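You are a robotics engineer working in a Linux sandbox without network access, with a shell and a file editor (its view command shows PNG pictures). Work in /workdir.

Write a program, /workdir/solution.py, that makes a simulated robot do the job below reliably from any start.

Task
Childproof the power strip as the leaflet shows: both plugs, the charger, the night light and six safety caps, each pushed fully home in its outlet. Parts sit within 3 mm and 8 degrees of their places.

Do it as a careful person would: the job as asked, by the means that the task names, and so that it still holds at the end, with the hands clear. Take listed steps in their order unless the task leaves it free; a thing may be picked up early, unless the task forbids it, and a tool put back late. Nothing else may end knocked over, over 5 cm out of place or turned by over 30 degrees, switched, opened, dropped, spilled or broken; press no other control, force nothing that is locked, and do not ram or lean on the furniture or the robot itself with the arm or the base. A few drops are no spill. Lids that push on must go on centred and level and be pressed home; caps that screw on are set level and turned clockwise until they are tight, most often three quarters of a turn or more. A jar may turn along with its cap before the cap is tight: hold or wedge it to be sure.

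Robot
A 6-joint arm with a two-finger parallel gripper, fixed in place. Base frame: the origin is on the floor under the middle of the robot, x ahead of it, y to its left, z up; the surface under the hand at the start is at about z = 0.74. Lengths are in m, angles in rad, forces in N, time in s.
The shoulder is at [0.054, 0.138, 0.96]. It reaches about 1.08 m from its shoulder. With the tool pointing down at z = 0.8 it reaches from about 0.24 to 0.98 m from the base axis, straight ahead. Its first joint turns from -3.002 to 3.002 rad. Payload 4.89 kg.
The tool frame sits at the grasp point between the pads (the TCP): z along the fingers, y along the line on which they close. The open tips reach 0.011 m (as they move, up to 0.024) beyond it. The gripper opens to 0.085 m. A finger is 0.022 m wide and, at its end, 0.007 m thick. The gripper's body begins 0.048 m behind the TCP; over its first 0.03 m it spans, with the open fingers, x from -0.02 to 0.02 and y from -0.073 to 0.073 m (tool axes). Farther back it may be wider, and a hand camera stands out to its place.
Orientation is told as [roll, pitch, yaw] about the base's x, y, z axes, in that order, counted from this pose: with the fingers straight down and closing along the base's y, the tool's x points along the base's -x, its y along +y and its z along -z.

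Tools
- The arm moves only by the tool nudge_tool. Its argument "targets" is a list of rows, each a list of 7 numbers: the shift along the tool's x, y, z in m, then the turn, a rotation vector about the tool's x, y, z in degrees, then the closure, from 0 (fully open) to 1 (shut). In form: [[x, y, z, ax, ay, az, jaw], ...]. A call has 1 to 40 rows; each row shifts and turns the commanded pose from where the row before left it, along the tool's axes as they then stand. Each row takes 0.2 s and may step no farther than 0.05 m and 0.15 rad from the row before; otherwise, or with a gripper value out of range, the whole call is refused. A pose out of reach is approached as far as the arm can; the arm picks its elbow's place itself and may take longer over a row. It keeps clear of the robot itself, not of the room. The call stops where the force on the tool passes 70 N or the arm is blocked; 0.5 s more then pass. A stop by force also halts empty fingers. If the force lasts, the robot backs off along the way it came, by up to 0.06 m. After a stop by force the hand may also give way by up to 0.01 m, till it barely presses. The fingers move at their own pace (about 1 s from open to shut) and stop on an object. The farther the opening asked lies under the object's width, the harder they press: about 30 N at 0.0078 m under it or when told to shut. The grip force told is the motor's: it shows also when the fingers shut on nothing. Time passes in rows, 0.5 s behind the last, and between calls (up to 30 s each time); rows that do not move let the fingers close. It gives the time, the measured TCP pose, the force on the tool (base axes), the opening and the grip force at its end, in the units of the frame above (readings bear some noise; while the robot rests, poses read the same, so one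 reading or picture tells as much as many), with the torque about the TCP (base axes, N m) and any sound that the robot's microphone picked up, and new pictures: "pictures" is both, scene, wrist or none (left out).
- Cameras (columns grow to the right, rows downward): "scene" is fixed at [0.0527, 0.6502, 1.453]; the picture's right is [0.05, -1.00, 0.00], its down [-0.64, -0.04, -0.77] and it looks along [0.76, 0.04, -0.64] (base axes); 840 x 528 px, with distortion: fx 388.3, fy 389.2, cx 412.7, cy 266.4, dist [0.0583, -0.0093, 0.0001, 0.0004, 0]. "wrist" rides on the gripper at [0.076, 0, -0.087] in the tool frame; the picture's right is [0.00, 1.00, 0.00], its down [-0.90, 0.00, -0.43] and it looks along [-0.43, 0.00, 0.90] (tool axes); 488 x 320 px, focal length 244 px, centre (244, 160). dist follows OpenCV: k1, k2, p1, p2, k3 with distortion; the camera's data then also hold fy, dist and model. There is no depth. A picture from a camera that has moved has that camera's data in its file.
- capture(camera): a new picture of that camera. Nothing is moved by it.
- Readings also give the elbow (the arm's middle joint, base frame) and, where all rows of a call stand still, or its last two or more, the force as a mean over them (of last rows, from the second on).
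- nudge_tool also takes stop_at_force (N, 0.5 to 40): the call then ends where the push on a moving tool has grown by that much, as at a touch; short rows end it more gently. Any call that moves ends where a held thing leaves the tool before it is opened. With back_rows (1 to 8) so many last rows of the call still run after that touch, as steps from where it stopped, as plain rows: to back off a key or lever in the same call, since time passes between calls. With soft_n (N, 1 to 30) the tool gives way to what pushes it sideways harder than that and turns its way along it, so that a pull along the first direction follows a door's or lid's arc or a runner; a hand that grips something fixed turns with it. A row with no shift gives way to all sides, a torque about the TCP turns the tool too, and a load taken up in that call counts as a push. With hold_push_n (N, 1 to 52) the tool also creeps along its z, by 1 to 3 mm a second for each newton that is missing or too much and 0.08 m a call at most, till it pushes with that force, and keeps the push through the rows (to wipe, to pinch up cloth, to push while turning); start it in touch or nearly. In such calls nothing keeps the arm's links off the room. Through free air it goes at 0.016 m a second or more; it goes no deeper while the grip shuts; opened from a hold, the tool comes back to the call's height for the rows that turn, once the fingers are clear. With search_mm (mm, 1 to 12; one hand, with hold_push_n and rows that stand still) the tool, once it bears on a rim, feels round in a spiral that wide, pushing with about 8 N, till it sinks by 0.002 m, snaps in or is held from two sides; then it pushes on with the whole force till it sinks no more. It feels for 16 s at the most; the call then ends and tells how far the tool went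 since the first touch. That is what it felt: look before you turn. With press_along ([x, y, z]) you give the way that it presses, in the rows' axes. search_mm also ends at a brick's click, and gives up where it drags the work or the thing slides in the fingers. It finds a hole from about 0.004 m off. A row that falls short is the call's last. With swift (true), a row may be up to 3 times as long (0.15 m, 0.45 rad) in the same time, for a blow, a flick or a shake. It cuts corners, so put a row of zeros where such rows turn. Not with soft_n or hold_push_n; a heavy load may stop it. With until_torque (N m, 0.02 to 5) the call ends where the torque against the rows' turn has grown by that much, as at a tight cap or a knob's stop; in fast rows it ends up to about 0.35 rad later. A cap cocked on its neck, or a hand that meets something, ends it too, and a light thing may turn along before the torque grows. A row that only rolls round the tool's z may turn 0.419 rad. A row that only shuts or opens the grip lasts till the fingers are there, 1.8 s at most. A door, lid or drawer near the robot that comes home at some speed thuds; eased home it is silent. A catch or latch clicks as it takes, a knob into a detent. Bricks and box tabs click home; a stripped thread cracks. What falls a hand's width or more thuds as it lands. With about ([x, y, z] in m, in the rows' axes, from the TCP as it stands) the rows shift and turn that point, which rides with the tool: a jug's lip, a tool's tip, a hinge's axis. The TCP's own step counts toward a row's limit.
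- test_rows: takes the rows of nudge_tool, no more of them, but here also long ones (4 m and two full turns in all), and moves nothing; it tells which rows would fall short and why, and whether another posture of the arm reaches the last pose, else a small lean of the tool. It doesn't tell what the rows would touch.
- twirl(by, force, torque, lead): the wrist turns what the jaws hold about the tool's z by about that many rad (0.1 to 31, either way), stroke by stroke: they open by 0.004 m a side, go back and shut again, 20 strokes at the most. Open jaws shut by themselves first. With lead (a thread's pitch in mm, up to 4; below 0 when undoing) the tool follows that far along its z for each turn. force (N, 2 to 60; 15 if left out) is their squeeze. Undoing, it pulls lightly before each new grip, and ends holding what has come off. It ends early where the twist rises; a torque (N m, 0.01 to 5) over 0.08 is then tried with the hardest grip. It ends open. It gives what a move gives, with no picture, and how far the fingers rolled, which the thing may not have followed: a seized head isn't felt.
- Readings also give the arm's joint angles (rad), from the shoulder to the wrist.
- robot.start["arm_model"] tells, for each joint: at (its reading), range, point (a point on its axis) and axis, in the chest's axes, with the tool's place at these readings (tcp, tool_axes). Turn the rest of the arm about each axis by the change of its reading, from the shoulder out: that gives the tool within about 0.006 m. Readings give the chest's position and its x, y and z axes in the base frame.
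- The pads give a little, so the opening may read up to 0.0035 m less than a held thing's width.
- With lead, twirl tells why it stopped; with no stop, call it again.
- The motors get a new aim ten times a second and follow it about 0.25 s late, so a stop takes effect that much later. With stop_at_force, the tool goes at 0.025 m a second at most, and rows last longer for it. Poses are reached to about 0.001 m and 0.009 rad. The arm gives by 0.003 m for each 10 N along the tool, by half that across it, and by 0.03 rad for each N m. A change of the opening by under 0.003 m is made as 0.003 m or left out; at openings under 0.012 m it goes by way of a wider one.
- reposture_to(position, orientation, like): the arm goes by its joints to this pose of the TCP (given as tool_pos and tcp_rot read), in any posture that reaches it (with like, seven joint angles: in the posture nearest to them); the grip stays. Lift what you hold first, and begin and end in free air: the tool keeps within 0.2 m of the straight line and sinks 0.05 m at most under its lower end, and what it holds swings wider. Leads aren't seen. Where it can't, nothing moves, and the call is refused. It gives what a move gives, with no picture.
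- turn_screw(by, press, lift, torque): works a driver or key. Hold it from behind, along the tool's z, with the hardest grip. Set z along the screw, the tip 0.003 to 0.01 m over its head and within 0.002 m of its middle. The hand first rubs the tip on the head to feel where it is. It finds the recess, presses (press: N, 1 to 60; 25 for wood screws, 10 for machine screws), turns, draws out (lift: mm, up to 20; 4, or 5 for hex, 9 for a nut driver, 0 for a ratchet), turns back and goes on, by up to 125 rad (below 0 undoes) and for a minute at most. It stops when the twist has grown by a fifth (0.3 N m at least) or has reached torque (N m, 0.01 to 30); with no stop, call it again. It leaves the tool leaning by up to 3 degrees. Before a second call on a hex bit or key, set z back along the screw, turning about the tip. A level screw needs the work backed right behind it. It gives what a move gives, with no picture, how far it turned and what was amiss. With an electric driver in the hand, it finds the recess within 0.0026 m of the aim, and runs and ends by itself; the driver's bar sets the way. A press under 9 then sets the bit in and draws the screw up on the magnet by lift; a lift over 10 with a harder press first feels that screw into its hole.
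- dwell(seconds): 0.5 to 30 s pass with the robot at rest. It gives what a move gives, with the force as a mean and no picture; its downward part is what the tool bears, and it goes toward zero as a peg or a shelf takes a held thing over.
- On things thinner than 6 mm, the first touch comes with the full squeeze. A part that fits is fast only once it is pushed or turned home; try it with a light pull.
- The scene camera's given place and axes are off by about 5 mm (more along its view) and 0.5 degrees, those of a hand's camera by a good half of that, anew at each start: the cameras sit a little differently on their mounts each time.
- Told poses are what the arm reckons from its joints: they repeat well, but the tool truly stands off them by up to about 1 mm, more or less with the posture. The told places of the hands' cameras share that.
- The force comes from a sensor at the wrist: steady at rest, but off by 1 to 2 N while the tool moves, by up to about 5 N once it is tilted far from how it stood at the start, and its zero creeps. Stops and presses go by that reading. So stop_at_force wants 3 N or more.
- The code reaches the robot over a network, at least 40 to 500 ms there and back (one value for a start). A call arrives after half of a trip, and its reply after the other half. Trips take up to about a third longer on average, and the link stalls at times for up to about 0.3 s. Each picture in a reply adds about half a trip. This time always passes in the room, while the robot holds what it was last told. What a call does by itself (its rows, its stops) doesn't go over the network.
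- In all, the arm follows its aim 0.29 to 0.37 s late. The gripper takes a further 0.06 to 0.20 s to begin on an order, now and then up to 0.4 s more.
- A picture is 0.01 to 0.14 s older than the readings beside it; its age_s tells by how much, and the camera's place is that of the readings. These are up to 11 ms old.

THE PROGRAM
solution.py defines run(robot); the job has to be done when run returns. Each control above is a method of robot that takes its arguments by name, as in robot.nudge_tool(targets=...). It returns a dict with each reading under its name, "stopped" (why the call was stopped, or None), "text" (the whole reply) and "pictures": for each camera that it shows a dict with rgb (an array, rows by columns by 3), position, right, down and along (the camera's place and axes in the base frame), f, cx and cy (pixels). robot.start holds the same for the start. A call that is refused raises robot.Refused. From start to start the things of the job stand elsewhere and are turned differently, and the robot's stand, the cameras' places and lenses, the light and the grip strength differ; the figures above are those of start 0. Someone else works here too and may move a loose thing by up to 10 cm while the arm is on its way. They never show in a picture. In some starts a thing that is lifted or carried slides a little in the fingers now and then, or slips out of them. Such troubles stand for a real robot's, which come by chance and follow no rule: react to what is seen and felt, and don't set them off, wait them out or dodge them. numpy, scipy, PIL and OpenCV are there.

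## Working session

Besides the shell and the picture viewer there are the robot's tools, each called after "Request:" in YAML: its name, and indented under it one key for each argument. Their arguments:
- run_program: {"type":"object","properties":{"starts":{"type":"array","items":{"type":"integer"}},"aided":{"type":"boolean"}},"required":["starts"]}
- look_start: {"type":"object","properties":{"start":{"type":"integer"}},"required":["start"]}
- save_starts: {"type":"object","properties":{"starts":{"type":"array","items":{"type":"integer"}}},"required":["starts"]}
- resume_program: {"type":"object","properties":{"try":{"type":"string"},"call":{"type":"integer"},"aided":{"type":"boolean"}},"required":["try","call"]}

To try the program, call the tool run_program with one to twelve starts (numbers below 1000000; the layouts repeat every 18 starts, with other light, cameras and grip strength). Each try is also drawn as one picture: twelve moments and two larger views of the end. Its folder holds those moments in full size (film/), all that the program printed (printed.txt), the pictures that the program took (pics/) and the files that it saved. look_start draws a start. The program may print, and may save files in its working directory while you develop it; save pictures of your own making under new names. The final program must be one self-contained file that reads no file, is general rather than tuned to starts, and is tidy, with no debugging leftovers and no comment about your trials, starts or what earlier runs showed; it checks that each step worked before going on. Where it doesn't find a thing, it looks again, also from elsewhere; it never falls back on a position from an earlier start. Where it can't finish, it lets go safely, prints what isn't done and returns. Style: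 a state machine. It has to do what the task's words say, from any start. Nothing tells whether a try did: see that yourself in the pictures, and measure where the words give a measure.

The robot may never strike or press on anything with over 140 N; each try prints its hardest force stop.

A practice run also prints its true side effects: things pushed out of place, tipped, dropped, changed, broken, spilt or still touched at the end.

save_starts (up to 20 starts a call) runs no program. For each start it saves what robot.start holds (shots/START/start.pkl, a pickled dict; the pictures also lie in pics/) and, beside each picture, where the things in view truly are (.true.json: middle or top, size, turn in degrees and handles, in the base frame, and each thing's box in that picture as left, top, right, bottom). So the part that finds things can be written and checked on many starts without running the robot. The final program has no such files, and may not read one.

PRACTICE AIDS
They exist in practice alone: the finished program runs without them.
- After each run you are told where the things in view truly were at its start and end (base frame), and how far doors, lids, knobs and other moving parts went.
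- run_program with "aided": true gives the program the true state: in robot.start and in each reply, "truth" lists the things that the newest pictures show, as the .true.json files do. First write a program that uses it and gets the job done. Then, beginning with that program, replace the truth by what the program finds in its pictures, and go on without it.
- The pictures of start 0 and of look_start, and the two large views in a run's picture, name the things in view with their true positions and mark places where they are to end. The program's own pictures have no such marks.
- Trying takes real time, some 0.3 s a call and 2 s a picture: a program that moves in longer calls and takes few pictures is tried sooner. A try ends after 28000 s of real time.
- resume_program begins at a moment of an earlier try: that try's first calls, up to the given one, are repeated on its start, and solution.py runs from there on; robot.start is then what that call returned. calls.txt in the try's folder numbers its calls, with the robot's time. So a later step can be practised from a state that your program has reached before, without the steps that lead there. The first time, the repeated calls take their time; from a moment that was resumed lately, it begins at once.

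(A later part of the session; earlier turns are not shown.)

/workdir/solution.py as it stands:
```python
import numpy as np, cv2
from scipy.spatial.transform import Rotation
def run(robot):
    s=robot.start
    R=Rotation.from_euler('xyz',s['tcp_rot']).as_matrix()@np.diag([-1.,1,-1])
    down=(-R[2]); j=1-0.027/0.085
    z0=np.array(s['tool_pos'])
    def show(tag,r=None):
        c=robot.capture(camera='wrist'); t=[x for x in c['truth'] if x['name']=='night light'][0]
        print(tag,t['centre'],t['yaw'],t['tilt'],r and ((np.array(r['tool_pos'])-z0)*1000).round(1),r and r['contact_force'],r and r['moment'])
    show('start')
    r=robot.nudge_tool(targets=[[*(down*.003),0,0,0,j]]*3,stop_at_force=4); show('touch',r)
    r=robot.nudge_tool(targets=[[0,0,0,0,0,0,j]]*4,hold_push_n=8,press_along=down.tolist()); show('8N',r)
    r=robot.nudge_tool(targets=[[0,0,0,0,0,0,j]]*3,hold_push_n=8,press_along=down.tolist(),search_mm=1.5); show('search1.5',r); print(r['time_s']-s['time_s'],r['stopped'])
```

```bash
cd /workdir && ls && wc -l src/*.py && cat mk.sh
```

```text
__pycache__
dev
mk.sh
pics
runs
shots
solution.py
src
start0
   90 src/a_geometry.py
   60 src/b_kin.py
  121 src/c_shapes.py
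  243 src/d_view.py
  157 src/e_fit.py
   84 src/f_arm.py
  118 src/g_space.py
  194 src/h_world.py
  274 src/i_grips.py
  451 src/k_job.py
 1792 total
#!/bin/bash
cd /workdir; cat src/[a-y]_*.py "$@" > solution.py; python3 -m py_compile solution.py && wc -l solution.py
```

```bash
cd /workdir && cat src/a_geometry.py src/b_kin.py src/c_shapes.py src/d_view.py
```

```text
"""Childproof a power strip as its leaflet shows.

The program is a state machine (class Job).  It finds the strip, calibrates the hand camera on the outlets
and then takes the parts in the leaflet's order: look, plan a grip, pick, turn upright, insert, press home,
check.  Lengths are in metres; a pose is a 4 x 4 matrix in the base frame.
"""
import contextlib
import enum
import functools
import itertools
from dataclasses import dataclass, field, replace

import cv2
import numpy as np
from scipy.optimize import least_squares
from scipy.spatial.transform import Rotation

MM = 0.001
DEG = np.pi / 180
X, Y, Z = np.eye(3)
TOOL_DOWN = np.diag([-1.0, 1.0, -1.0])


# ---------------------------------------------------------------------------------------------- geometry

def unit(v):
    return v / np.maximum(np.linalg.norm(v, axis=-1, keepdims=True), 1e-12)


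def turn(rotvec):
    return cv2.Rodrigues(np.asarray(rotvec, float))[0]


def rotvec(R):
    return Rotation.from_matrix(R[..., :3, :3]).as_rotvec()


def pose(R=np.eye(3), p=(0, 0, 0)):
    T = np.eye(4)
    T[:3, :3], T[:3, 3] = R, p
    return T


def inverse(T):
    return pose(T[:3, :3].T, -T[:3, :3].T @ T[:3, 3])


def apply(T, points):
    return np.asarray(points) @ T[:3, :3].T + T[:3, 3]


def shifted(T, by):
    return pose(T[:3, :3], T[:3, 3] + by)


def turned(T, vector, about=None):
    """T turned by a rotation vector in base axes about a point (its own origin by default)."""
    about = T[:3, 3] if about is None else np.asarray(about)
    R = turn(vector)
    return pose(R @ T[:3, :3], about + R @ (T[:3, 3] - about))


def apart(A, B):
    """Distance and angle between two poses."""
    cosine = (np.sum(A[:3, :3] * B[:3, :3]) - 1) / 2
    return np.linalg.norm(A[:3, 3] - B[:3, 3]), np.arccos(np.clip(cosine, -1, 1))


def between(A, B, step=0.04, angle=0.13):
    """Poses along the straight way from A (left out) to B."""
    d, a = apart(A, B)
    n = max(1, int(np.ceil(max(d / step, a / angle))))
    w = rotvec(B[:3, :3] @ A[:3, :3].T)
    return [pose(turn(w * s) @ A[:3, :3], A[:3, 3] + s * (B[:3, 3] - A[:3, 3])) for s in np.arange(1, n + 1) / n]


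def heading(angle):
    return np.array([np.cos(angle), np.sin(angle), 0.0])


def bearing(v):
    return np.arctan2(v[1], v[0])


def wrap(angle):
    return (angle + np.pi) % (2 * np.pi) - np.pi


def tool_axes(yaw, pitch=0.0, roll=0.0):
    return turn(Z * yaw) @ turn(Y * pitch) @ turn(X * roll) @ TOOL_DOWN


# -------------------------------------------------------------------------------------------- kinematics

class Kinematics:
    """Closed form for the six-joint arm with its elbow up, from the robot's own arm model."""

    def __init__(self, start):
        model = start["arm_model"]
        joints = [0, 1, 3, 4, 5, 6]
        self.low, self.high = np.array(model["range"])[joints].T
        base, shoulder, elbow, wrist, bend, flange = np.array(model["point"])[joints]
        side = np.array(model["axis"][1])
        self.origin = np.array(start["chest position"]) + base
        self.upper = np.linalg.norm(np.cross(elbow - shoulder, side))
        self.fore = np.linalg.norm(np.cross(wrist - elbow, side))
        self.offset = (bend - base) @ side
        self.link = abs((flange - bend) @ np.array(model["axis"][5]))
        self.hand = (np.array(model["tcp"]) - bend) @ np.array(model["axis"][6])

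    def frames(self, q):
        """For joint angles (n x 6): the arm plane's normal, elbow, wrist, the link's direction and the tool poses."""
        q = np.atleast_2d(q)
        c, s = np.cos(q[..., None]), np.sin(q[..., None])
        out, side = c[:, 0] * X + s[:, 0] * Y, c[:, 0] * Y - s[:, 0] * X
        a = (q[:, 1] + q[:, 2])[:, None]
        b = a - q[:, 3:4]
        elbow = self.origin + self.upper * (s[:, 1] * out + c[:, 1] * Z)
        wrist = elbow + self.fore * (np.sin(a) * out + np.cos(a) * Z)
        link = np.cos(b) * out - np.sin(b) * Z
        z = c[:, 4] * side - s[:, 4] * (np.cos(b) * Z + np.sin(b) * out)
        x = -c[:, 5] * link - s[:, 5] * np.cross(z, link)
        T = np.tile(np.eye(4), (len(q), 1, 1))
        T[:, :3, 0], T[:, :3, 1], T[:, :3, 2] = x, np.cross(z, x), z
        T[:, :3, 3] = wrist + self.offset * side + self.link * link + self.hand * z
        return side, elbow, wrist, link, T

    def solve(self, T):
        """Joint angles for tool poses (n x 4 x 4), and the room left to the limits (below 0: out of reach)."""
        T = np.asarray(T).reshape(-1, 4, 4)
        x, z = T[:, :3, 0], T[:, :3, 2]
        w = T[:, :3, 3] - self.hand * z - self.origin
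        radius = np.maximum(np.hypot(w[:, 0], w[:, 1]), self.offset + 1e-6)
        q0 = np.arctan2(w[:, 1], w[:, 0]) - np.arcsin(self.offset / radius)
        out = np.cos(q0)[:, None] * X + np.sin(q0)[:, None] * Y
        side = np.cross(Z, out)
        q4 = np.arccos(np.clip(np.sum(z * side, 1), -1, 1))
        b = np.arctan2(-np.sum(z * out, 1), -z[:, 2])
        link = np.cos(b)[:, None] * out - np.sin(b)[:, None] * Z
        q5 = np.arctan2(-np.sum(x * np.cross(z, link), 1), -np.sum(x * link, 1))
        wrist = w - self.link * link
        r, h = np.sum(wrist * out, 1), wrist[:, 2]
        span = np.hypot(r, h)
        q2 = np.arccos(np.clip((span ** 2 - self.upper ** 2 - self.fore ** 2) / (2 * self.upper * self.fore), -1, 1))
        q1 = np.arctan2(r, h) - np.arctan2(self.fore * np.sin(q2), self.upper + self.fore * np.cos(q2))
        q = np.stack([q0, q1, q2, q1 + q2 - b, q4, q5], 1)
        room = np.minimum(q - self.low, self.high - q).min(1) - 0.03
        room = np.minimum(room, np.minimum(q4, np.pi - q4) - 0.35)
        room = np.minimum(room, 5 * np.minimum(self.upper + self.fore - 0.006 - span, span - 0.25))
        return q, room


# ------------------------------------------------------------------------------------------------ shapes

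CORNERS = np.array(list(itertools.product((-1.0, 1.0), repeat=3)))
ROUNDING = unit(np.array([[1.0, 0, 0], [0, 1, 0], [0, 0, 1], [1, 1, 0], [1, 0, 1], [0, 1, 1]]))


class Piece:
    """A box with rounded edges, given in mm."""

    def __init__(self, centre, size, radius=0.0, colour=None, sharp=True):
        self.centre, self.half, self.radius = np.array(centre) * MM, np.array(size) * MM / 2, radius * MM
        self.colour, self.sharp = colour, sharp
        self.core = self.centre + CORNERS * (self.half - self.radius)
        skin = self.core[:, None] + CORNERS[:, None] * ROUNDING * self.radius
        self.skin = skin.reshape(-1, 3) if radius else self.core

    def distance(self, points):
        d = np.abs(points - self.centre) - (self.half - self.radius)
        return np.linalg.norm(np.maximum(d, 0), axis=-1) + np.minimum(d.max(-1), 0) - self.radius

    def blocks(self, eye, points):
        """Which of the points the piece hides from the eye."""
        half = self.half - 0.3 * self.radius
        ray = np.where(np.abs(points - eye) < 1e-9, 1e-9, points - eye)
        a, b = (self.centre - half - eye) / ray, (self.centre + half - eye) / ray
        enter, leave = np.minimum(a, b).max(1), np.maximum(a, b).min(1)
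        return (enter < leave) & (enter < 0.999) & (leave > 0)


BLADE = 16.0


def blades(colour):
    return [Piece((x, 0, -BLADE / 2), (1.5, 6.4, BLADE), 0, colour, sharp=colour == "white") for x in (-6.35, 6.35)]


def plug_pieces(colour):
    return [Piece((0, 0, 14), (26, 18, 28), 3, colour), Piece((0, 0, 32.5), (8, 8, 15), 3.5, colour, sharp=False)] + blades("brass")


SHAPES = {
    "cap": [Piece((0, 0, 1.3), (34, 30, 2.6), 1, "white"), Piece((0, 0, 7.5), (22, 12, 13), 2, "white")] + blades("white"),
    "charger": [Piece((0, 0, 17), (34, 28, 34), 3, "black")] + blades("brass"),
    "night light": [Piece((0, 0, 30), (38, 36, 32), 9, "yellow"), Piece((0, 0, 7), (40, 36, 14), 4, "white")] + blades("brass"),
    "teal plug": plug_pieces("teal"),
    "pink plug": plug_pieces("pink"),
}


def tip_depth(width):
    """How far the finger tips reach beyond the TCP at this opening."""
    return np.sqrt(0.0575 ** 2 - (width / 2 - 0.0055) ** 2) - 0.0332


def lowest_tip(tool, width):
    """The middle of the finger tips' lowest edge."""
    return apply(tool, [np.clip(-tool[2, 0] * 0.15, -0.0105, 0.0105), 0, tip_depth(width)])


def finger_pieces(width):
    """Pads, their ribs and the knuckles, in the tool frame."""
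    tip, y = tip_depth(width) / MM, width / MM / 2
    return [Piece(centre, size) for s in (-1, 1) for centre, size in (
        ((0, s * (y + 3.8), tip - 19), (22, 7.6, 38)),
        ((0, s * (y + 11), tip - 31), (15, 8, 24)),
        ((0, s * (y + 7.5), tip - 46), (39, 13, 13)),
        ((0, s * (y + 17), tip - 51), (28, 30, 15)),
        ((0, s * (y + 8), tip - 68), (40, 50, 32)))]


@functools.lru_cache(maxsize=64)
def hand_balls(width):
    """Balls (centres in the tool frame, radii with a margin) that enclose the hand."""
    balls = []
    for number, piece in enumerate(finger_pieces(width)):
        step, margin = (0.006, 0.001) if number % 5 in (0, 2) else (0.017, 0.002)
        axes = [np.linspace(-h, h, int(np.ceil(2 * h / step)) + 1) for h in piece.half]
        grid = np.array(list(itertools.product(*axes)))
        edge = np.sum(np.abs(grid) > piece.half - 1e-9, 1) >= 2
        balls += [(*p, margin) for p in piece.centre + grid[edge]]
    balls += [(0, y, z, 0.025) for y in (-0.052, -0.02, 0.02, 0.052) for z in (-0.07, -0.092)]
    balls += [(0, 0, z, 0.047) for z in (-0.115, -0.145, -0.175, -0.205)]
    balls += [(0.082, 0, -0.102, 0.026), (0.055, 0, -0.12, 0.015)]
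    balls += [(-0.043, y, -0.108, 0.026) for y in (-0.02, 0.02)]
    balls = np.array(balls)
    return balls[:, :3], balls[:, 3]


def corded(kind):
    return kind.endswith("plug")


def corners_of(kind):
    return np.vstack([piece.skin for piece in SHAPES[kind]])


def top_of(kind):
    """The height of the surface that the fingers press on, over the face that meets the outlet."""
    return max(piece.centre[2] + piece.half[2] for piece in SHAPES[kind] if piece.sharp)


@functools.lru_cache(maxsize=None)
def rests_of(kind):
    """The ways a part can lie on a level top: its pose over the origin, and the rise needed to tip it out of that.

    A part looks the same after half a turn about its z axis, so only one of each such pair is given.
    """
    pieces, points = SHAPES[kind], corners_of(kind)
    mass = np.average([p.centre for p in pieces], 0, [p.half.prod() for p in pieces])
    rests = {}
    for axis in (X, Y):
        turns = [turn(axis * a * DEG) for a in range(360)]
        height = np.array([-((points - mass) @ R[2]).min() for R in turns])
        for a, R in enumerate(turns):
            rise = min(height[(a + s * np.arange(1, 16)) % 360].max() for s in (-1, 1)) - height[a]
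            if height[a] <= height[np.arange(a - 4, a + 5) % 360].min() and rise > 0.0001 and R[2, 0] + R[2, 1] > -0.01:
                T = pose(R, -R @ mass + Z * height[a])
                rests.setdefault(tuple(np.round(R[2], 2) + 0.0), (T, rise))
    return list(rests.values())


# ---------------------------------------------------------------------------------------------- pictures

def soft(x):
    return np.clip(0.5 + x, 0, 1)


def disc(radius):
    return cv2.getStructuringElement(cv2.MORPH_ELLIPSE, (2 * radius + 1, 2 * radius + 1))


def sample(image, pixels, outside=None):
    pixels = np.asarray(pixels, np.float32)
    border = cv2.BORDER_REPLICATE if outside is None else cv2.BORDER_CONSTANT
    return cv2.remap(image, pixels[..., 0], pixels[..., 1], cv2.INTER_LINEAR, borderMode=border, borderValue=outside or 0)


def paint(mask, pixels, value=1):
    hull = cv2.convexHull(np.clip(pixels * 8, -3e4, 3e4).astype(np.int32))
    cv2.fillConvexPoly(mask, hull, value, cv2.LINE_8, 3)


@dataclass
class Mount:
    """What is learnt about a camera: its error on its mount and its colour cast."""
    error: np.ndarray = field(default_factory=lambda: np.eye(4))
    gain: np.ndarray = field(default_factory=lambda: np.ones(3, np.float32))


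class View:
    """A picture with its camera; for the hand camera also the tool's pose and opening."""

    def __init__(self, picture, mount, tool=None, width=None):
        self.raw, self.mount, self.tool, self.width = np.asarray(picture["rgb"]), mount, tool, width
        axes = np.array([picture["right"], picture["down"], picture["along"]]).T
        self.told = pose(Rotation.from_matrix(axes).as_matrix(), picture["position"])
        self.focal = np.array([picture["f"], picture.get("fy", picture["f"])])
        self.centre = np.array([picture["cx"], picture["cy"]]) - 0.5
        self.lens = np.asarray(picture.get("dist", (0, 0)))[:2]
        self.shape = self.raw.shape[:2]
        self.refresh()

    def refresh(self):
        self.pose = self.told @ self.mount.error
        self.eye = self.pose[:3, 3]
        self.rgb = self.raw.astype(np.float32) * self.mount.gain
        self.maps, self.hidden, self.unknown = None, np.zeros(self.shape, bool), np.zeros(self.shape, bool)

    def blind(self, colour):
        """The pixels where this colour doesn't tell of a loose part."""
        return self.unknown if colour in ("white", "black") else self.hidden

    def project(self, points, camera=None):
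        camera = self.pose if camera is None else camera
        c = (np.asarray(points) - camera[:3, 3]) @ camera[:3, :3]
        n = c[..., :2] / np.maximum(c[..., 2:], 1e-3)
        r2 = np.minimum(np.sum(n * n, -1, keepdims=True), 2.5)
        return n * (1 + self.lens[0] * r2 + self.lens[1] * r2 * r2) * self.focal + self.centre

    def rays(self, pixels):
        seen = n = (np.asarray(pixels, float) - self.centre) / self.focal
        for _ in range(4):
            r2 = np.sum(n * n, -1, keepdims=True)
            n = seen / (1 + self.lens[0] * r2 + self.lens[1] * r2 * r2)
        return unit(np.concatenate([n, np.ones_like(n[..., :1])], -1) @ self.pose[:3, :3].T)

    def at_height(self, pixels, z):
        d = self.rays(pixels)
        return self.eye + d * (z - self.eye[2]) / np.minimum(d[..., 2:], -1e-3)

    def scale(self, point):
        """Pixels for each metre at this point."""
        return self.focal[0] / max((point - self.eye) @ self.pose[:3, 2], 1e-3)

    def contains(self, pixels, margin=0):
        return np.all((pixels >= margin) & (pixels <= np.array(self.shape[::-1]) - 1 - margin), -1)

    def cover(self, pieces, T, grow=0):
        """The pixels that these pieces take up."""
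        mask = np.zeros(self.shape, np.uint8)
        for piece in pieces:
            points = apply(T, piece.skin)
            depth = (points - self.eye) @ self.pose[:3, 2]
            near = depth < 0.01
            if near.all():
                continue
            if near.any():
                s = ((depth[~near, None] - 0.01) / (depth[~near, None] - depth[near]))[..., None]
                cut = points[~near, None] * (1 - s) + points[near] * s
                points = np.vstack([points[~near], cut.reshape(-1, 3)])
            paint(mask, self.project(points))
        return (cv2.dilate(mask, disc(grow)) if grow else mask) > 0

    def colour(self, name):
        """For each pixel, from 0 to 1, how well it has the named colour."""
        if self.maps is None:
            rgb = cv2.GaussianBlur(self.rgb, (0, 0), 0.7)
            red, green, blue = np.moveaxis(np.log(rgb + 6), -1, 0)
            a, b, light = red - green, green - blue, rgb.mean(2)
            wood = soft((a + b - 0.36) / 0.1) * soft((0.48 - a) / 0.1) * soft((0.72 - b) / 0.1) * soft((a - 0.05) / 0.1)
            wood *= soft((b - 0.12) / 0.1)
            small = cv2.resize(np.dstack([wood * light, wood]), None, fx=0.125, fy=0.125, interpolation=cv2.INTER_AREA)
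            near, far = (cv2.GaussianBlur(small, (0, 0), s) for s in (3, 15))
            level = near + 0.05 * far + np.float32([1e-3 * np.median(light), 1e-3])
            level = light / cv2.resize(level[..., 0] / level[..., 1], self.shape[::-1])
            plain = soft((0.33 - a - b) / 0.1) * soft((0.25 - np.abs(a)) / 0.1) * soft((0.28 - np.abs(b)) / 0.1)
            yellow = soft((b - 0.78) / 0.2)
            self.maps = {
                "wood": wood * soft((level - 0.3) / 0.1), "plain": plain, "light": light, "level": level,
                "white": plain * soft((level - 0.66) / 0.15),
                "black": np.maximum(plain * soft((0.85 - level) / 0.15), soft((0.4 - level) / 0.1) * soft((0.45 - np.abs(a)) / 0.1)),
                "yellow": yellow * soft((0.36 - a) / 0.1), "brass": soft((b - 0.66) / 0.2),
                "teal": soft((-a - 0.35) / 0.3) * soft((b + 0.2) / 0.1),
                "blue": soft((-a - 0.25) / 0.2) * soft((-b - 0.22) / 0.1),
                "pink": soft((a - b - 0.4) / 0.3) * soft((0.02 - b) / 0.1),
                "red": soft((a - 0.7) / 0.2) * soft((b + 0.1) / 0.1),
                "hand": self.cover(finger_pieces(self.width), self.tool, 3) if self.tool is not None else np.zeros(self.shape, bool)}
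        return self.maps[name]


def plane_grid(frame, u_range, v_range, step):
    """Points on the frame's xy plane; rows run along v and columns along u."""
    u, v = np.meshgrid(np.arange(u_range[0], u_range[1] + step / 2, step), np.arange(v_range[0], v_range[1] + step / 2, step))
    return apply(frame, np.stack([u, v, 0 * u], -1))


def peak(score):
    """Column, row (between pixels) and height of a score map's highest point."""
    _, best, _, (x, y) = cv2.minMaxLoc(score)
    if not (0 < x < score.shape[1] - 1 and 0 < y < score.shape[0] - 1):
        return np.array([x, y], float), 0.0
    offset = [(a - c) / (2 * (a - 2 * b + c) - 1e-9) for a, b, c in (score[y, x - 1:x + 2], score[y - 1:y + 2, x])]
    return np.array([x, y]) + offset, best


# -------------------------------------------------------------------------------------------- the strip
# Its frame lies on its top: x (u) points along it to the switch and y (v) across it to the back row.

STRIP_HEIGHT = 0.032
STRIP_BODY = Piece((18, 0, -16), (324, 120, 32), 3)
STRIP_SWITCH = Piece((161, 0, 2), (22, 30, 6))
STRIP_TABS = [Piece((u, 0, -29), (24, 24, 6)) for u in (-154, 190)]
OUTLETS = {(row, column): np.array([(column - 2) * 0.056, v, 0.0])
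           for row, v in (("front", -0.029), ("back", 0.029)) for column in range(5)}
FACE = Piece((0, -2.6, 0), (36.3, 33.5, 16), 8)
HOLES = [Piece((-6.35, 0, 0), (2.6, 7.7, 2)), Piece((6.35, 0, 0), (2.6, 7.7, 2)), Piece((0, -11.9, 0), (4.7, 4.7, 4.7), 2.35)]


def outlet_pattern(points, pixel):
    """The brightness of an empty outlet at these points of its own frame."""
    face = soft(-FACE.distance(points) / pixel)
    hole = np.max([soft(-h.distance(points) / pixel) for h in HOLES], 0)
    return (0.48 + 0.52 * face - 0.9 * hole).astype(np.float32)


def find_strip(view, top, around=(0.4, 0.0), span=1.0):
    """The strip's frame from one picture, by its ten white faces and its red switch; None if it isn't there."""
    step = 0.004
    grid = plane_grid(pose(p=(*around[:2], top)), (-span, span), (-span, span), step)
    pixels = view.project(grid)
    bright = np.log(view.colour("light") + 10).astype(np.float32)
    flat = sample(bright, pixels)
    plain = sample(view.colour("plain"), pixels, 0.0)
    local = plane_grid(np.eye(4), (-0.152, 0.152), (-0.152, 0.152), step)
    best = (0.5, None)
    for yaw in np.arange(0, 180, 3) * DEG:
        p = local @ turn(Z * yaw)
        body = ((np.abs(p[..., 0]) < 0.14) & (np.abs(p[..., 1]) < 0.056)).astype(np.float32)
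        cell = np.stack([(p[..., 0] + 0.028) % 0.056 - 0.028, np.abs(p[..., 1]) - 0.029 - 0.0026, p[..., 2]], -1)
        pattern = soft(-FACE.distance(cell) / step).astype(np.float32)
        pattern = (pattern - (pattern * body).sum() / body.sum()) * body
        mean, square, share = (cv2.filter2D(image, -1, body / body.sum()) for image in (flat, flat * flat, plain))
        score = cv2.filter2D(flat, -1, pattern / np.sqrt((pattern ** 2).sum() * body.sum()))
        score *= soft((share - 0.7) / 0.3) / np.sqrt(np.maximum(square - mean * mean, 0) + 0.01)
        (x, y), height = peak(score)
        if height > best[0]:
            best = (height, pose(turn(Z * yaw), grid[0, 0] + step * np.array([x, y, 0])))
    if best[1] is None:
        return None
    ends = [turned(best[1], Z * a) for a in (0, np.pi)]
    red = [sample(view.colour("red"), view.project(plane_grid(T, (0.14, 0.185), (-0.025, 0.025), 0.002)), 0.0).mean() for T in ends]
    if max(red) < 0.03:
        return None
    frame = ends[int(np.argmax(red))]
    return shifted(frame, 0.0026 * frame[:3, 1])


def find_outlet(view, strip, place, reach):
    """Where the picture shows this outlet's middle, and how like an empty outlet it looks there (to 1)."""
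    frame, step = strip @ pose(p=place), 0.0005
    inner = plane_grid(np.eye(4), (-0.022, 0.022), (-0.0235, 0.0185), step)
    own = view.project(apply(frame, inner[::6, ::6]))
    if not view.contains(own, 2).all() or sample(view.colour("hand").astype(np.float32), own).any():
        return None, 0.0
    pixels = view.project(plane_grid(frame, (-0.022 - reach, 0.022 + reach), (-0.0235 - reach, 0.0185 + reach), step))
    pattern = cv2.GaussianBlur(outlet_pattern(inner, step), (0, 0), 0.7 / view.scale(frame[:3, 3]) / step)
    shift, score = peak(cv2.matchTemplate(sample(view.rgb.mean(2), pixels), pattern, cv2.TM_CCOEFF_NORMED))
    return view.project(apply(frame, [*(shift * step - reach), 0])), score


def outlet_sightings(views, strip, reach):
    found = [(view, place, *find_outlet(view, strip, place, reach)) for view in views for place in OUTLETS.values()]
    return [(view, place, pixel) for view, place, pixel, score in found if score > 0.8]


def calibrate(views, strip, mount, top, doubt):
    """Fit the strip's frame and the hand camera's mount to the outlets seen; gives the frame and the misfit in pixels.

    The strip's top is known to lie at the height top, give or take doubt.
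    """
    misfit = np.inf
    for reach in (0.02, 0.004):
        seen = outlet_sightings(views, strip, reach)
        if len(seen) < 6:
            return strip, np.inf

        def unpack(x, start=strip):
            return pose(turn(x[3:6]), x[:3]), shifted(turned(start, Z * x[9]), x[6:9])

        def residual(x, seen=seen):
            error, frame = unpack(x)
            off = [view.project(apply(frame, place), view.told @ error) - pixel for view, place, pixel in seen]
            return np.r_[np.ravel(off), x[:3] / 0.008, x[3:6] / 0.012, np.full(9, (frame[2, 3] - top) / doubt / 3)]

        first = np.r_[mount.error[:3, 3], rotvec(mount.error), np.zeros(4)]
        fit = least_squares(residual, first, loss="soft_l1", f_scale=0.7, x_scale=0.001)
        mount.error, strip = unpack(fit.x)
        misfit = np.sqrt(np.mean(fit.fun[:2 * len(seen)] ** 2))
        for view in views:
            view.refresh()
    return strip, misfit


def balance_white(views, strip, mount):
    """Take the camera's colour cast from the outlets' faces."""
    spots = apply(strip, [place + [u, 0.008, 0] for place in OUTLETS.values() for u in (-0.012, 0, 0.012)])
    colours = []
    for view in views:
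        pixels = view.project(spots)
        colours += list(sample(view.raw, pixels[None])[0][view.contains(pixels, 2)])
    red, green, blue = np.median(np.array(colours) / np.mean(colours, 1, keepdims=True).clip(1), 0)
    mount.gain = np.float32([1.02 / red, 1.005 / green, 0.975 / blue])
```

```bash
cd /workdir && cat src/e_fit.py src/f_arm.py src/g_space.py
```

```text
# ------------------------------------------------------------------------------------ fitting a part

DARK_RIM = 0.00045  # a glossy black edge mirrors its background, so it looks this much smaller


def outline(view, pieces, T, spacing=2.5):
    """Points on the part's visible outline, their outward normals in the picture and their pieces' numbers."""
    eye = apply(inverse(T), view.eye)
    points, normals, owners = [], [], []
    for number, piece in enumerate(pieces):
        if not piece.sharp:
            continue
        pixels = view.project(apply(T, piece.core))
        hull = cv2.convexHull(pixels.astype(np.float32), returnPoints=False)[:, 0]
        a, b = piece.core[hull], piece.core[np.roll(hull, -1)]
        out = unit(np.cross(a - eye, b - eye))
        out *= np.sign(np.sum(out * (a - piece.centre), 1, keepdims=True))
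        counts = (np.linalg.norm(pixels[hull] - pixels[np.roll(hull, -1)], axis=1) / spacing).astype(int)
        side = np.repeat(np.arange(len(hull)), counts)
        s = np.concatenate([(np.arange(n) + 0.5) / max(n, 1) for n in counts])[:, None]
        p, n = a[side] * (1 - s) + b[side] * s, out[side]
        if piece.radius > 0.002:
            p, n = np.vstack([p, a]), np.vstack([n, unit(out + np.roll(out, 1, 0))])
        p = p + (piece.radius - (DARK_RIM if piece.colour == "black" else 0)) * n
        seen = np.ones(len(p), bool)
        for other in pieces:
            if other is not piece:
                seen &= ~other.blocks(eye, p) & (other.distance(p) > -0.0002)
        points.append(p[seen])
        normals.append(n[seen])
        owners.append(np.full(seen.sum(), number))
    points, normals, owners = np.vstack(points), np.vstack(normals), np.concatenate(owners)
    world = apply(T, points)
    pixels = view.project(world)
    normals = unit(view.project(apply(T, points + 0.0002 * normals)) - pixels)
    seen = view.contains(pixels, 4)
    if view.tool is not None:
        to_tool = inverse(view.tool)
        for piece in finger_pieces(view.width):
            seen &= ~piece.blocks(apply(to_tool, view.eye), apply(to_tool, world))
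    return points[seen], normals[seen], owners[seen]


def find_edges(view, pieces, T, reach):
    """Outline points with the pixels where the picture shows them, and which of them were found."""
    points, normals, owners = outline(view, pieces, T)
    pixels = view.project(apply(T, points))
    if len(points) == 0:
        return points, normals, pixels, np.zeros(0, bool)
    offsets = np.arange(-2 * reach - 6, 2 * reach + 7) / 2
    lines = pixels[:, None] + offsets[:, None] * normals[:, None]
    rgb = sample(view.rgb, lines)
    own = np.zeros(lines.shape[:2], np.float32)
    free = sample(view.unknown.astype(np.float32), (pixels + 2 * normals)[None])[0] < 0.5
    free |= pieces[0].colour not in ("white", "black")
    for number in set(owners):
        rows, colour = owners == number, pieces[number].colour
        own[rows] = sample(view.colour(colour), lines[rows])
        beyond = apply(inverse(T), view.eye + 2 * view.rays(pixels[rows] + 1.5 * normals[rows]))
        for other in pieces:
            if other.colour == colour and other is not pieces[number]:
                free[rows] &= ~other.blocks(apply(inverse(T), view.eye), beyond)
    step = np.linalg.norm(rgb[:, 8:-4] - rgb[:, 4:-8], axis=2)
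    leaves = np.maximum(own[:, 2:-10], own[:, 4:-8]) - np.minimum(own[:, 10:-2], own[:, 12:])
    score = step * np.clip(leaves, 0, 1) * np.exp(-0.5 * (offsets[6:-6] / reach) ** 2)
    best, rows = score.argmax(1), np.arange(len(points))
    near = best[:, None] + 6 + np.arange(-4, 5)
    profile = rgb[rows[:, None], near]
    contrast = profile[:, :2].mean(1) - profile[:, -2:].mean(1)
    inside = np.einsum("ijk,ik->ij", profile - profile[:, -2:].mean(1, keepdims=True), contrast)
    inside = np.clip(inside / np.maximum(np.sum(contrast ** 2, 1, keepdims=True), 1), 0, 1)
    offset = offsets[best + 6] + 0.5 * (inside.sum(1) - 4.5)
    found = score[rows, best] > 10
    return points[free], normals[free], (pixels + offset[:, None] * normals)[free], found[free]


def stiffness(axes, shift, spin):
    """A prior on a pose: how far it may shift along, and turn about, the three axes (columns)."""
    K = np.zeros((6, 6))
    K[:3, :3], K[3:, 3:] = (axes / shift).T, (axes / spin).T
    return K


def refine(views, pieces, T, prior, K, reaches=(6, 4, 2, 2)):
    """Pull the pose onto the edges in the pictures; also gives the share of the outline that then fits."""
    middle, share = pieces[0].centre, 0.0
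    for reach in reaches:
        edges = [find_edges(view, pieces, T, reach) for view in views]
        for _ in range(3):
            pivot = apply(T, middle)
            rows, errors = [], []
            for view, (points, normals, pixels, found) in zip(views, edges):
                world, n = apply(T, points[found]), normals[found]
                c = (world - view.eye) @ view.pose[:3, :3]
                slope = np.c_[n, -np.sum(n * c[:, :2], 1) / c[:, 2]] * view.focal[0] / c[:, 2:] @ view.pose[:3, :3].T
                rows.append(np.c_[slope, np.cross(world - pivot, slope)])
                errors.append(np.sum(n * (pixels[found] - view.project(world)), 1))
            J, e = np.vstack(rows), np.concatenate(errors)
            w = 0.7 / np.sqrt(1 + (e / (0.3 * reach)) ** 2)
            back = np.r_[apply(prior, middle) - pivot, rotvec(prior[:3, :3] @ T[:3, :3].T)]
            move = np.linalg.lstsq(np.vstack([J * w[:, None], K]), np.r_[e * w, K @ back], rcond=None)[0]
            T = shifted(turned(T, move[3:], pivot), move[:3])
        share = np.sum(np.exp(-0.5 * (e / 0.9) ** 2)) / max(sum(len(found) for *_, found in edges), 12)
    return T, share


class Patch:
    """The part of a picture round a point, for comparing a part's silhouette with the colours there."""

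    def __init__(self, view, pieces, point):
        self.view, self.pieces = view, pieces
        half = int(min(0.05 * view.scale(point), 130))
        self.corner = np.round(view.project(point)).astype(int) - half
        rows, columns = np.mgrid[:2 * half, :2 * half]
        pixels = np.dstack([columns, rows]) + self.corner
        self.colours = list(dict.fromkeys(piece.colour for piece in pieces))
        self.gain = [sample(np.float32(~view.blind(c)) * (2 * view.colour(c) - (0.6 if c == "brass" else 1)), pixels, 0.0)
                     for c in self.colours]
        self.area = (0.03 * view.scale(point)) ** 2

    def match(self, T):
        """Pixels of the right colour under the silhouette less those of a wrong one, as a share of a part's usual area."""
        mask = np.zeros(self.gain[0].shape, np.uint8)
        for piece in sorted(self.pieces, key=lambda p: -np.linalg.norm(apply(T, p.centre) - self.view.eye)):
            paint(mask, self.view.project(apply(T, piece.skin)) - self.corner, 1 + self.colours.index(piece.colour))
        return sum(gain[mask == 1 + i].sum() * (3 if c == "brass" else 1)
                   for i, (c, gain) in enumerate(zip(self.colours, self.gain))) / self.area


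def level_prior(shift, spin, lift=0.001, tilt=0.01):
    return stiffness(np.eye(3), [shift, shift, lift], [tilt, tilt, spin])


def recognise(views, kind, place, levels):
    """The pose of a part seen near this place, on a top at one of these levels; and how well it fits (to 1)."""
    pieces = SHAPES[kind]
    patches = [Patch(view, pieces, place) for view in views]

    def match(T):
        return np.mean([patch.match(T) for patch in patches])

    guesses = []
    for level, (rest, _) in itertools.product(levels, rests_of(kind)):
        ring = [turned(rest, Z * yaw * DEG) for yaw in range(0, 360 if abs(rest[2, 2]) < 0.99 else 180, 12)]
        ring = [shifted(T, np.r_[(place - apply(T, pieces[0].centre))[:2], level]) for T in ring]
        scores = np.array([match(T) for T in ring])
        guesses += [(scores[i], ring[i]) for i in np.flatnonzero((scores >= np.roll(scores, 1)) & (scores >= np.roll(scores, -1)))]
    fits = []
    for _, guess in sorted(guesses, key=lambda guess: -guess[0])[:8]:
        T, share = refine(views, pieces, guess, guess, level_prior(0.01, 0.4), (9, 6, 4, 2))
        fits.append((share + match(T), share, T))
        T, share = refine(views, pieces, T, T, level_prior(0.01, 0.4, 0.01, 0.4), (5, 3, 2, 2))
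        fits.append((share + match(T) - 0.1, share, T))
    _, share, T = max(fits, key=lambda fit: fit[0])
    return T, share


# ------------------------------------------------------------------------------------------------ the arm

class Trouble(Exception):
    """A step didn't go as planned."""


class NoWay(Trouble):
    """A move wasn't begun, for want of room or reach."""


class Arm:
    """The robot's controls in terms of poses."""
    OPEN = 0.085

    def __init__(self, robot):
        self.robot, self.mount = robot, Mount()
        self.heard = ""
        self.read(robot.start)
        self.aim, self.opening = self.tool, self.OPEN

    def read(self, reply):
        self.tool = pose(Rotation.from_euler("xyz", reply["tcp_rot"]).as_matrix() @ TOOL_DOWN, reply["tool_pos"])
        self.width, self.squeeze = reply["grip_width"], reply["gripper_force"]
        self.stopped = reply.get("stopped")
        self.heard += str(reply.get("heard") or "")

    def follow(self, poses, **options):
        """Go through these poses, or as far as the robot's own stops allow."""
        closure = float(np.clip(1 - self.opening / self.OPEN, 0, 1))
        for first in range(0, len(poses), 40):
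            rows = []
            for T in poses[first:first + 40]:
                step = inverse(self.aim) @ T
                rows.append([*step[:3, 3].tolist(), *(rotvec(step) / DEG).tolist(), closure])
                self.aim = T
            try:
                self.read(self.robot.nudge_tool(targets=rows, **options))
            except self.robot.Refused as refusal:
                self.aim = self.tool
                raise Trouble(f"the robot refused a move: {refusal}")
            if self.stopped or "hold_push_n" in options:
                self.aim = self.tool
                return

    def travel(self, poses):
        """Go through these poses in free air and check that the arm got there."""
        self.follow(poses)
        distance, angle = apart(self.tool, poses[-1])
        if self.stopped or distance > 0.01 or angle > 0.06:
            self.aim = self.tool
            raise Trouble(f"a move fell short: {self.stopped}")

    def shift(self, by, step=0.02):
        self.travel(between(self.aim, shifted(self.aim, by), step))

    def settle(self):
        """Take out what is left between the measured pose and the aim."""
        goal = self.aim
        for _ in range(2):
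            shift, spin = goal[:3, 3] - self.tool[:3, 3], rotvec(goal @ inverse(self.tool))
            if np.abs(shift).max() < 0.00065 and np.abs(spin).max() < 0.006:
                return
            self.follow(between(goal, shifted(turned(goal, spin), shift)))
            self.aim = goal

    def feel_down(self, depth, force):
        """Go down until the hand meets something; tells whether it did."""
        self.follow(between(self.aim, shifted(self.aim, -Z * depth), 0.003), stop_at_force=force)
        return bool(self.stopped)

    def push_down(self, force, rows, **options):
        self.follow([self.aim] * rows, hold_push_n=force, press_along=(-self.aim[2, :3]).tolist(), **options)

    def set_opening(self, opening):
        self.opening = opening
        self.follow([self.aim])

    def picture(self):
        return View(self.robot.capture(camera="wrist")["pictures"]["wrist"], self.mount, self.tool, self.width)

    def scene(self):
        return View(self.robot.capture(camera="scene")["pictures"]["scene"], Mount())


# ------------------------------------------------------------------------- free space, ways and viewpoints

CAMERA_PLACE, CAMERA_SIGHT = np.array([0.076, 0, -0.087]), unit(np.array([-0.33, 0, 0.944]))


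class Space:
    """The table top and the solids on it, as they bear on the arm."""

    def __init__(self, kinematics, floor, solids):
        self.kinematics, self.floor = kinematics, floor
        self.solids = [(piece, inverse(T), apply(T, piece.centre), np.linalg.norm(piece.half)) for piece, T in solids]

    def distance(self, points, radii=0.0):
        """For groups of balls (n x m x 3): the least gap of each group to the solids, up to about 3 cm."""
        radii = np.broadcast_to(radii, points.shape[:2])
        middle = points.mean(1)
        size = (np.linalg.norm(points - middle[:, None], axis=2) + radii).max(1)
        gap = np.full(len(points), 0.03)
        for piece, to_piece, *_ in self.solids:
            near = piece.distance(apply(to_piece, middle)) < size + 0.03
            if near.any():
                gap[near] = np.minimum(gap[near], (piece.distance(apply(to_piece, points[near])) - radii[near]).min(1))
        return gap

    def clearance(self, poses, width, load=None):
        """For tool poses: the room left to the arm's limits, and the gap round the arm (and the points of its load)."""
        poses = np.asarray(poses).reshape(-1, 4, 4)
        q, room = self.kinematics.solve(poses)
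        gap = np.full(len(poses), -1.0)
        good = room > 0
        if good.any():
            T = poses[good]
            centres, radii = hand_balls(round(width, 3))
            if load is not None:
                centres, radii = np.vstack([centres, load]), np.r_[radii, np.zeros(len(load))]
            hand = centres @ T[:, :3, :3].transpose(0, 2, 1) + T[:, None, :3, 3]
            pads = centres[:, 2] > -0.04
            side, elbow, wrist, link, _ = self.kinematics.frames(q[good])
            bend = wrist + self.kinematics.offset * side
            arm = np.stack([bend + self.kinematics.link * link, bend + 0.05 * link, bend - 0.02 * link, (bend + wrist) / 2,
                            wrist - 0.02 * side, 0.75 * wrist + 0.25 * elbow, 0.5 * (wrist + elbow)], 1)
            groups = [(hand[:, pads], radii[pads]), (hand[:, ~pads], radii[~pads]), (arm, 0.065)]
            gaps = [self.distance(p, r) for p, r in groups] + [(p[..., 2] - r).min(1) - self.floor for p, r in groups[1:]]
            low = (groups[0][0][..., 2] - groups[0][1]).min(1) - self.floor
            gap[good] = np.min(gaps + [np.where(low > -0.009, 0.03, low)], 0)
        return room, gap

    def passable(self, poses, width, load, margin):
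        """Whether the arm can go through these poses; near their ends it may be as tight as it is there."""
        poses = np.array(poses)
        q, _ = self.kinematics.solve(poses)
        room, gap = self.clearance(poses, width, load)
        if room[1:].min() <= 0 or np.abs(np.diff(q, axis=0)).max() > 0.45:
            return False
        centres = hand_balls(round(width, 3))[0] if load is None else np.vstack([hand_balls(round(width, 3))[0], load])
        gap = np.minimum(gap, (poses[:, 2, :3] @ centres.T + poses[:, 2, 3:]).min(1) - self.floor)
        along = np.r_[0, np.cumsum(np.linalg.norm(np.diff(poses[:, :3, 3], axis=0), axis=1))]
        need = np.minimum(margin, np.minimum(gap[0] + 0.1 * along, gap[-1] + 0.1 * (along[-1] - along)) - 0.002)
        return bool(np.all(gap[1:] >= need[1:]))

    def swing(self, A, B, straight, pace):
        """Poses from A (left out) to B with the joints turning evenly; if straight, the TCP keeps to the line."""
        q = self.kinematics.solve([A, B])[0]
        count = int(max(np.abs(q[1] - q[0]).max() / (0.14 * pace), apart(A, B)[0] / (0.045 * pace))) + 1
        while True:
            s = np.linspace(0, 1, count + 1)[:, None]
            poses = self.kinematics.frames(q[0] + s * (q[1] - q[0]))[-1]
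            if straight:
                poses[:, :3, 3] = A[:3, 3] + s * (B[:3, 3] - A[:3, 3])
            poses[0], poses[-1] = A, B
            steps = np.array([apart(a, b) for a, b in zip(poses, poses[1:])])
            excess = (steps / [0.045 * pace, 0.14 * pace]).max()
            if excess <= 1:
                return list(poses[1:])
            if count > 400:
                return None
            count = int(count * min(excess, 1.5)) + 1

    def over(self, T, height):
        """A pose above T, at least this high, drawn in toward the robot as far as the reach demands."""
        up = shifted(T, Z * max(0.0, height - T[2, 3]))
        inward = -heading(bearing(T[:3, 3] - self.kinematics.origin))
        options = [shifted(up, inward * d) for d in np.arange(0, 0.3, 0.01)]
        return options[int(np.argmax(self.kinematics.solve(options)[1] > 0.01))]

    def way(self, A, B, width, load=None):
        """A clear way for the tool from A to B, as low as will do; None if there is none."""
        pace = 1.0 if load is None else 0.6
        heights = self.floor + np.array([0, 0.08, 0.11, 0.15, 0.2, 0.27, 0.35])
        for margin, height, straight in itertools.product((0.02, 0.008), heights, (True, False)):
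            a, b = self.over(A, height), self.over(B, height)
            middle = self.swing(a, b, straight, pace)
            if middle is None:
                continue
            rise = between(A, a, 0.04 * pace) if apart(A, a)[0] > 0.001 else []
            fall = between(b, B, 0.03 * pace) if apart(B, b)[0] > 0.001 else []
            poses = rise + middle + fall + ([] if fall else [B])
            fine = [A] + [T for pair in zip([A] + poses, poses) for T in between(*pair, 0.012, 0.08)]
            if self.passable(fine, width, load, margin):
                return poses
        return None

    def viewpoints(self, target, distance, here, cost, margin=0.015):
        """Tool poses from which the hand camera sees the target, the best first; cost rates the directions to it."""
        axes = np.array([tool_axes(yaw * DEG, pitch * DEG, roll * DEG) for yaw in range(-180, 180, 15)
                         for pitch in range(-40, 61, 10) for roll in (-30, 0, 30)])
        sight = axes @ CAMERA_SIGHT
        poses = np.tile(np.eye(4), (len(axes), 1, 1))
        poses[:, :3, :3], poses[:, :3, 3] = axes, target - distance * sight - axes @ CAMERA_PLACE
        room, gap = self.clearance(poses, Arm.OPEN)
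        rays = target - np.linspace(0.035, distance, 10)[:, None] * sight[:, None]
        hidden = np.clip(0.015 - self.distance(rays), 0, 0.03) * 100
        travel = np.abs(self.kinematics.solve(poses)[0] - self.kinematics.solve(here)[0]).max(1)
        total = cost(sight, axes) + hidden + 0.15 * travel + 0.3 * np.abs(axes[:, 2, 1]) + 3 * np.clip(0.1 - room, 0, 1)
        usable = (room > 0.02) & (gap > margin) & (poses[:, 2, 3] > self.floor + 0.06)
        return [poses[i] for i in np.argsort(total) if usable[i]]
```

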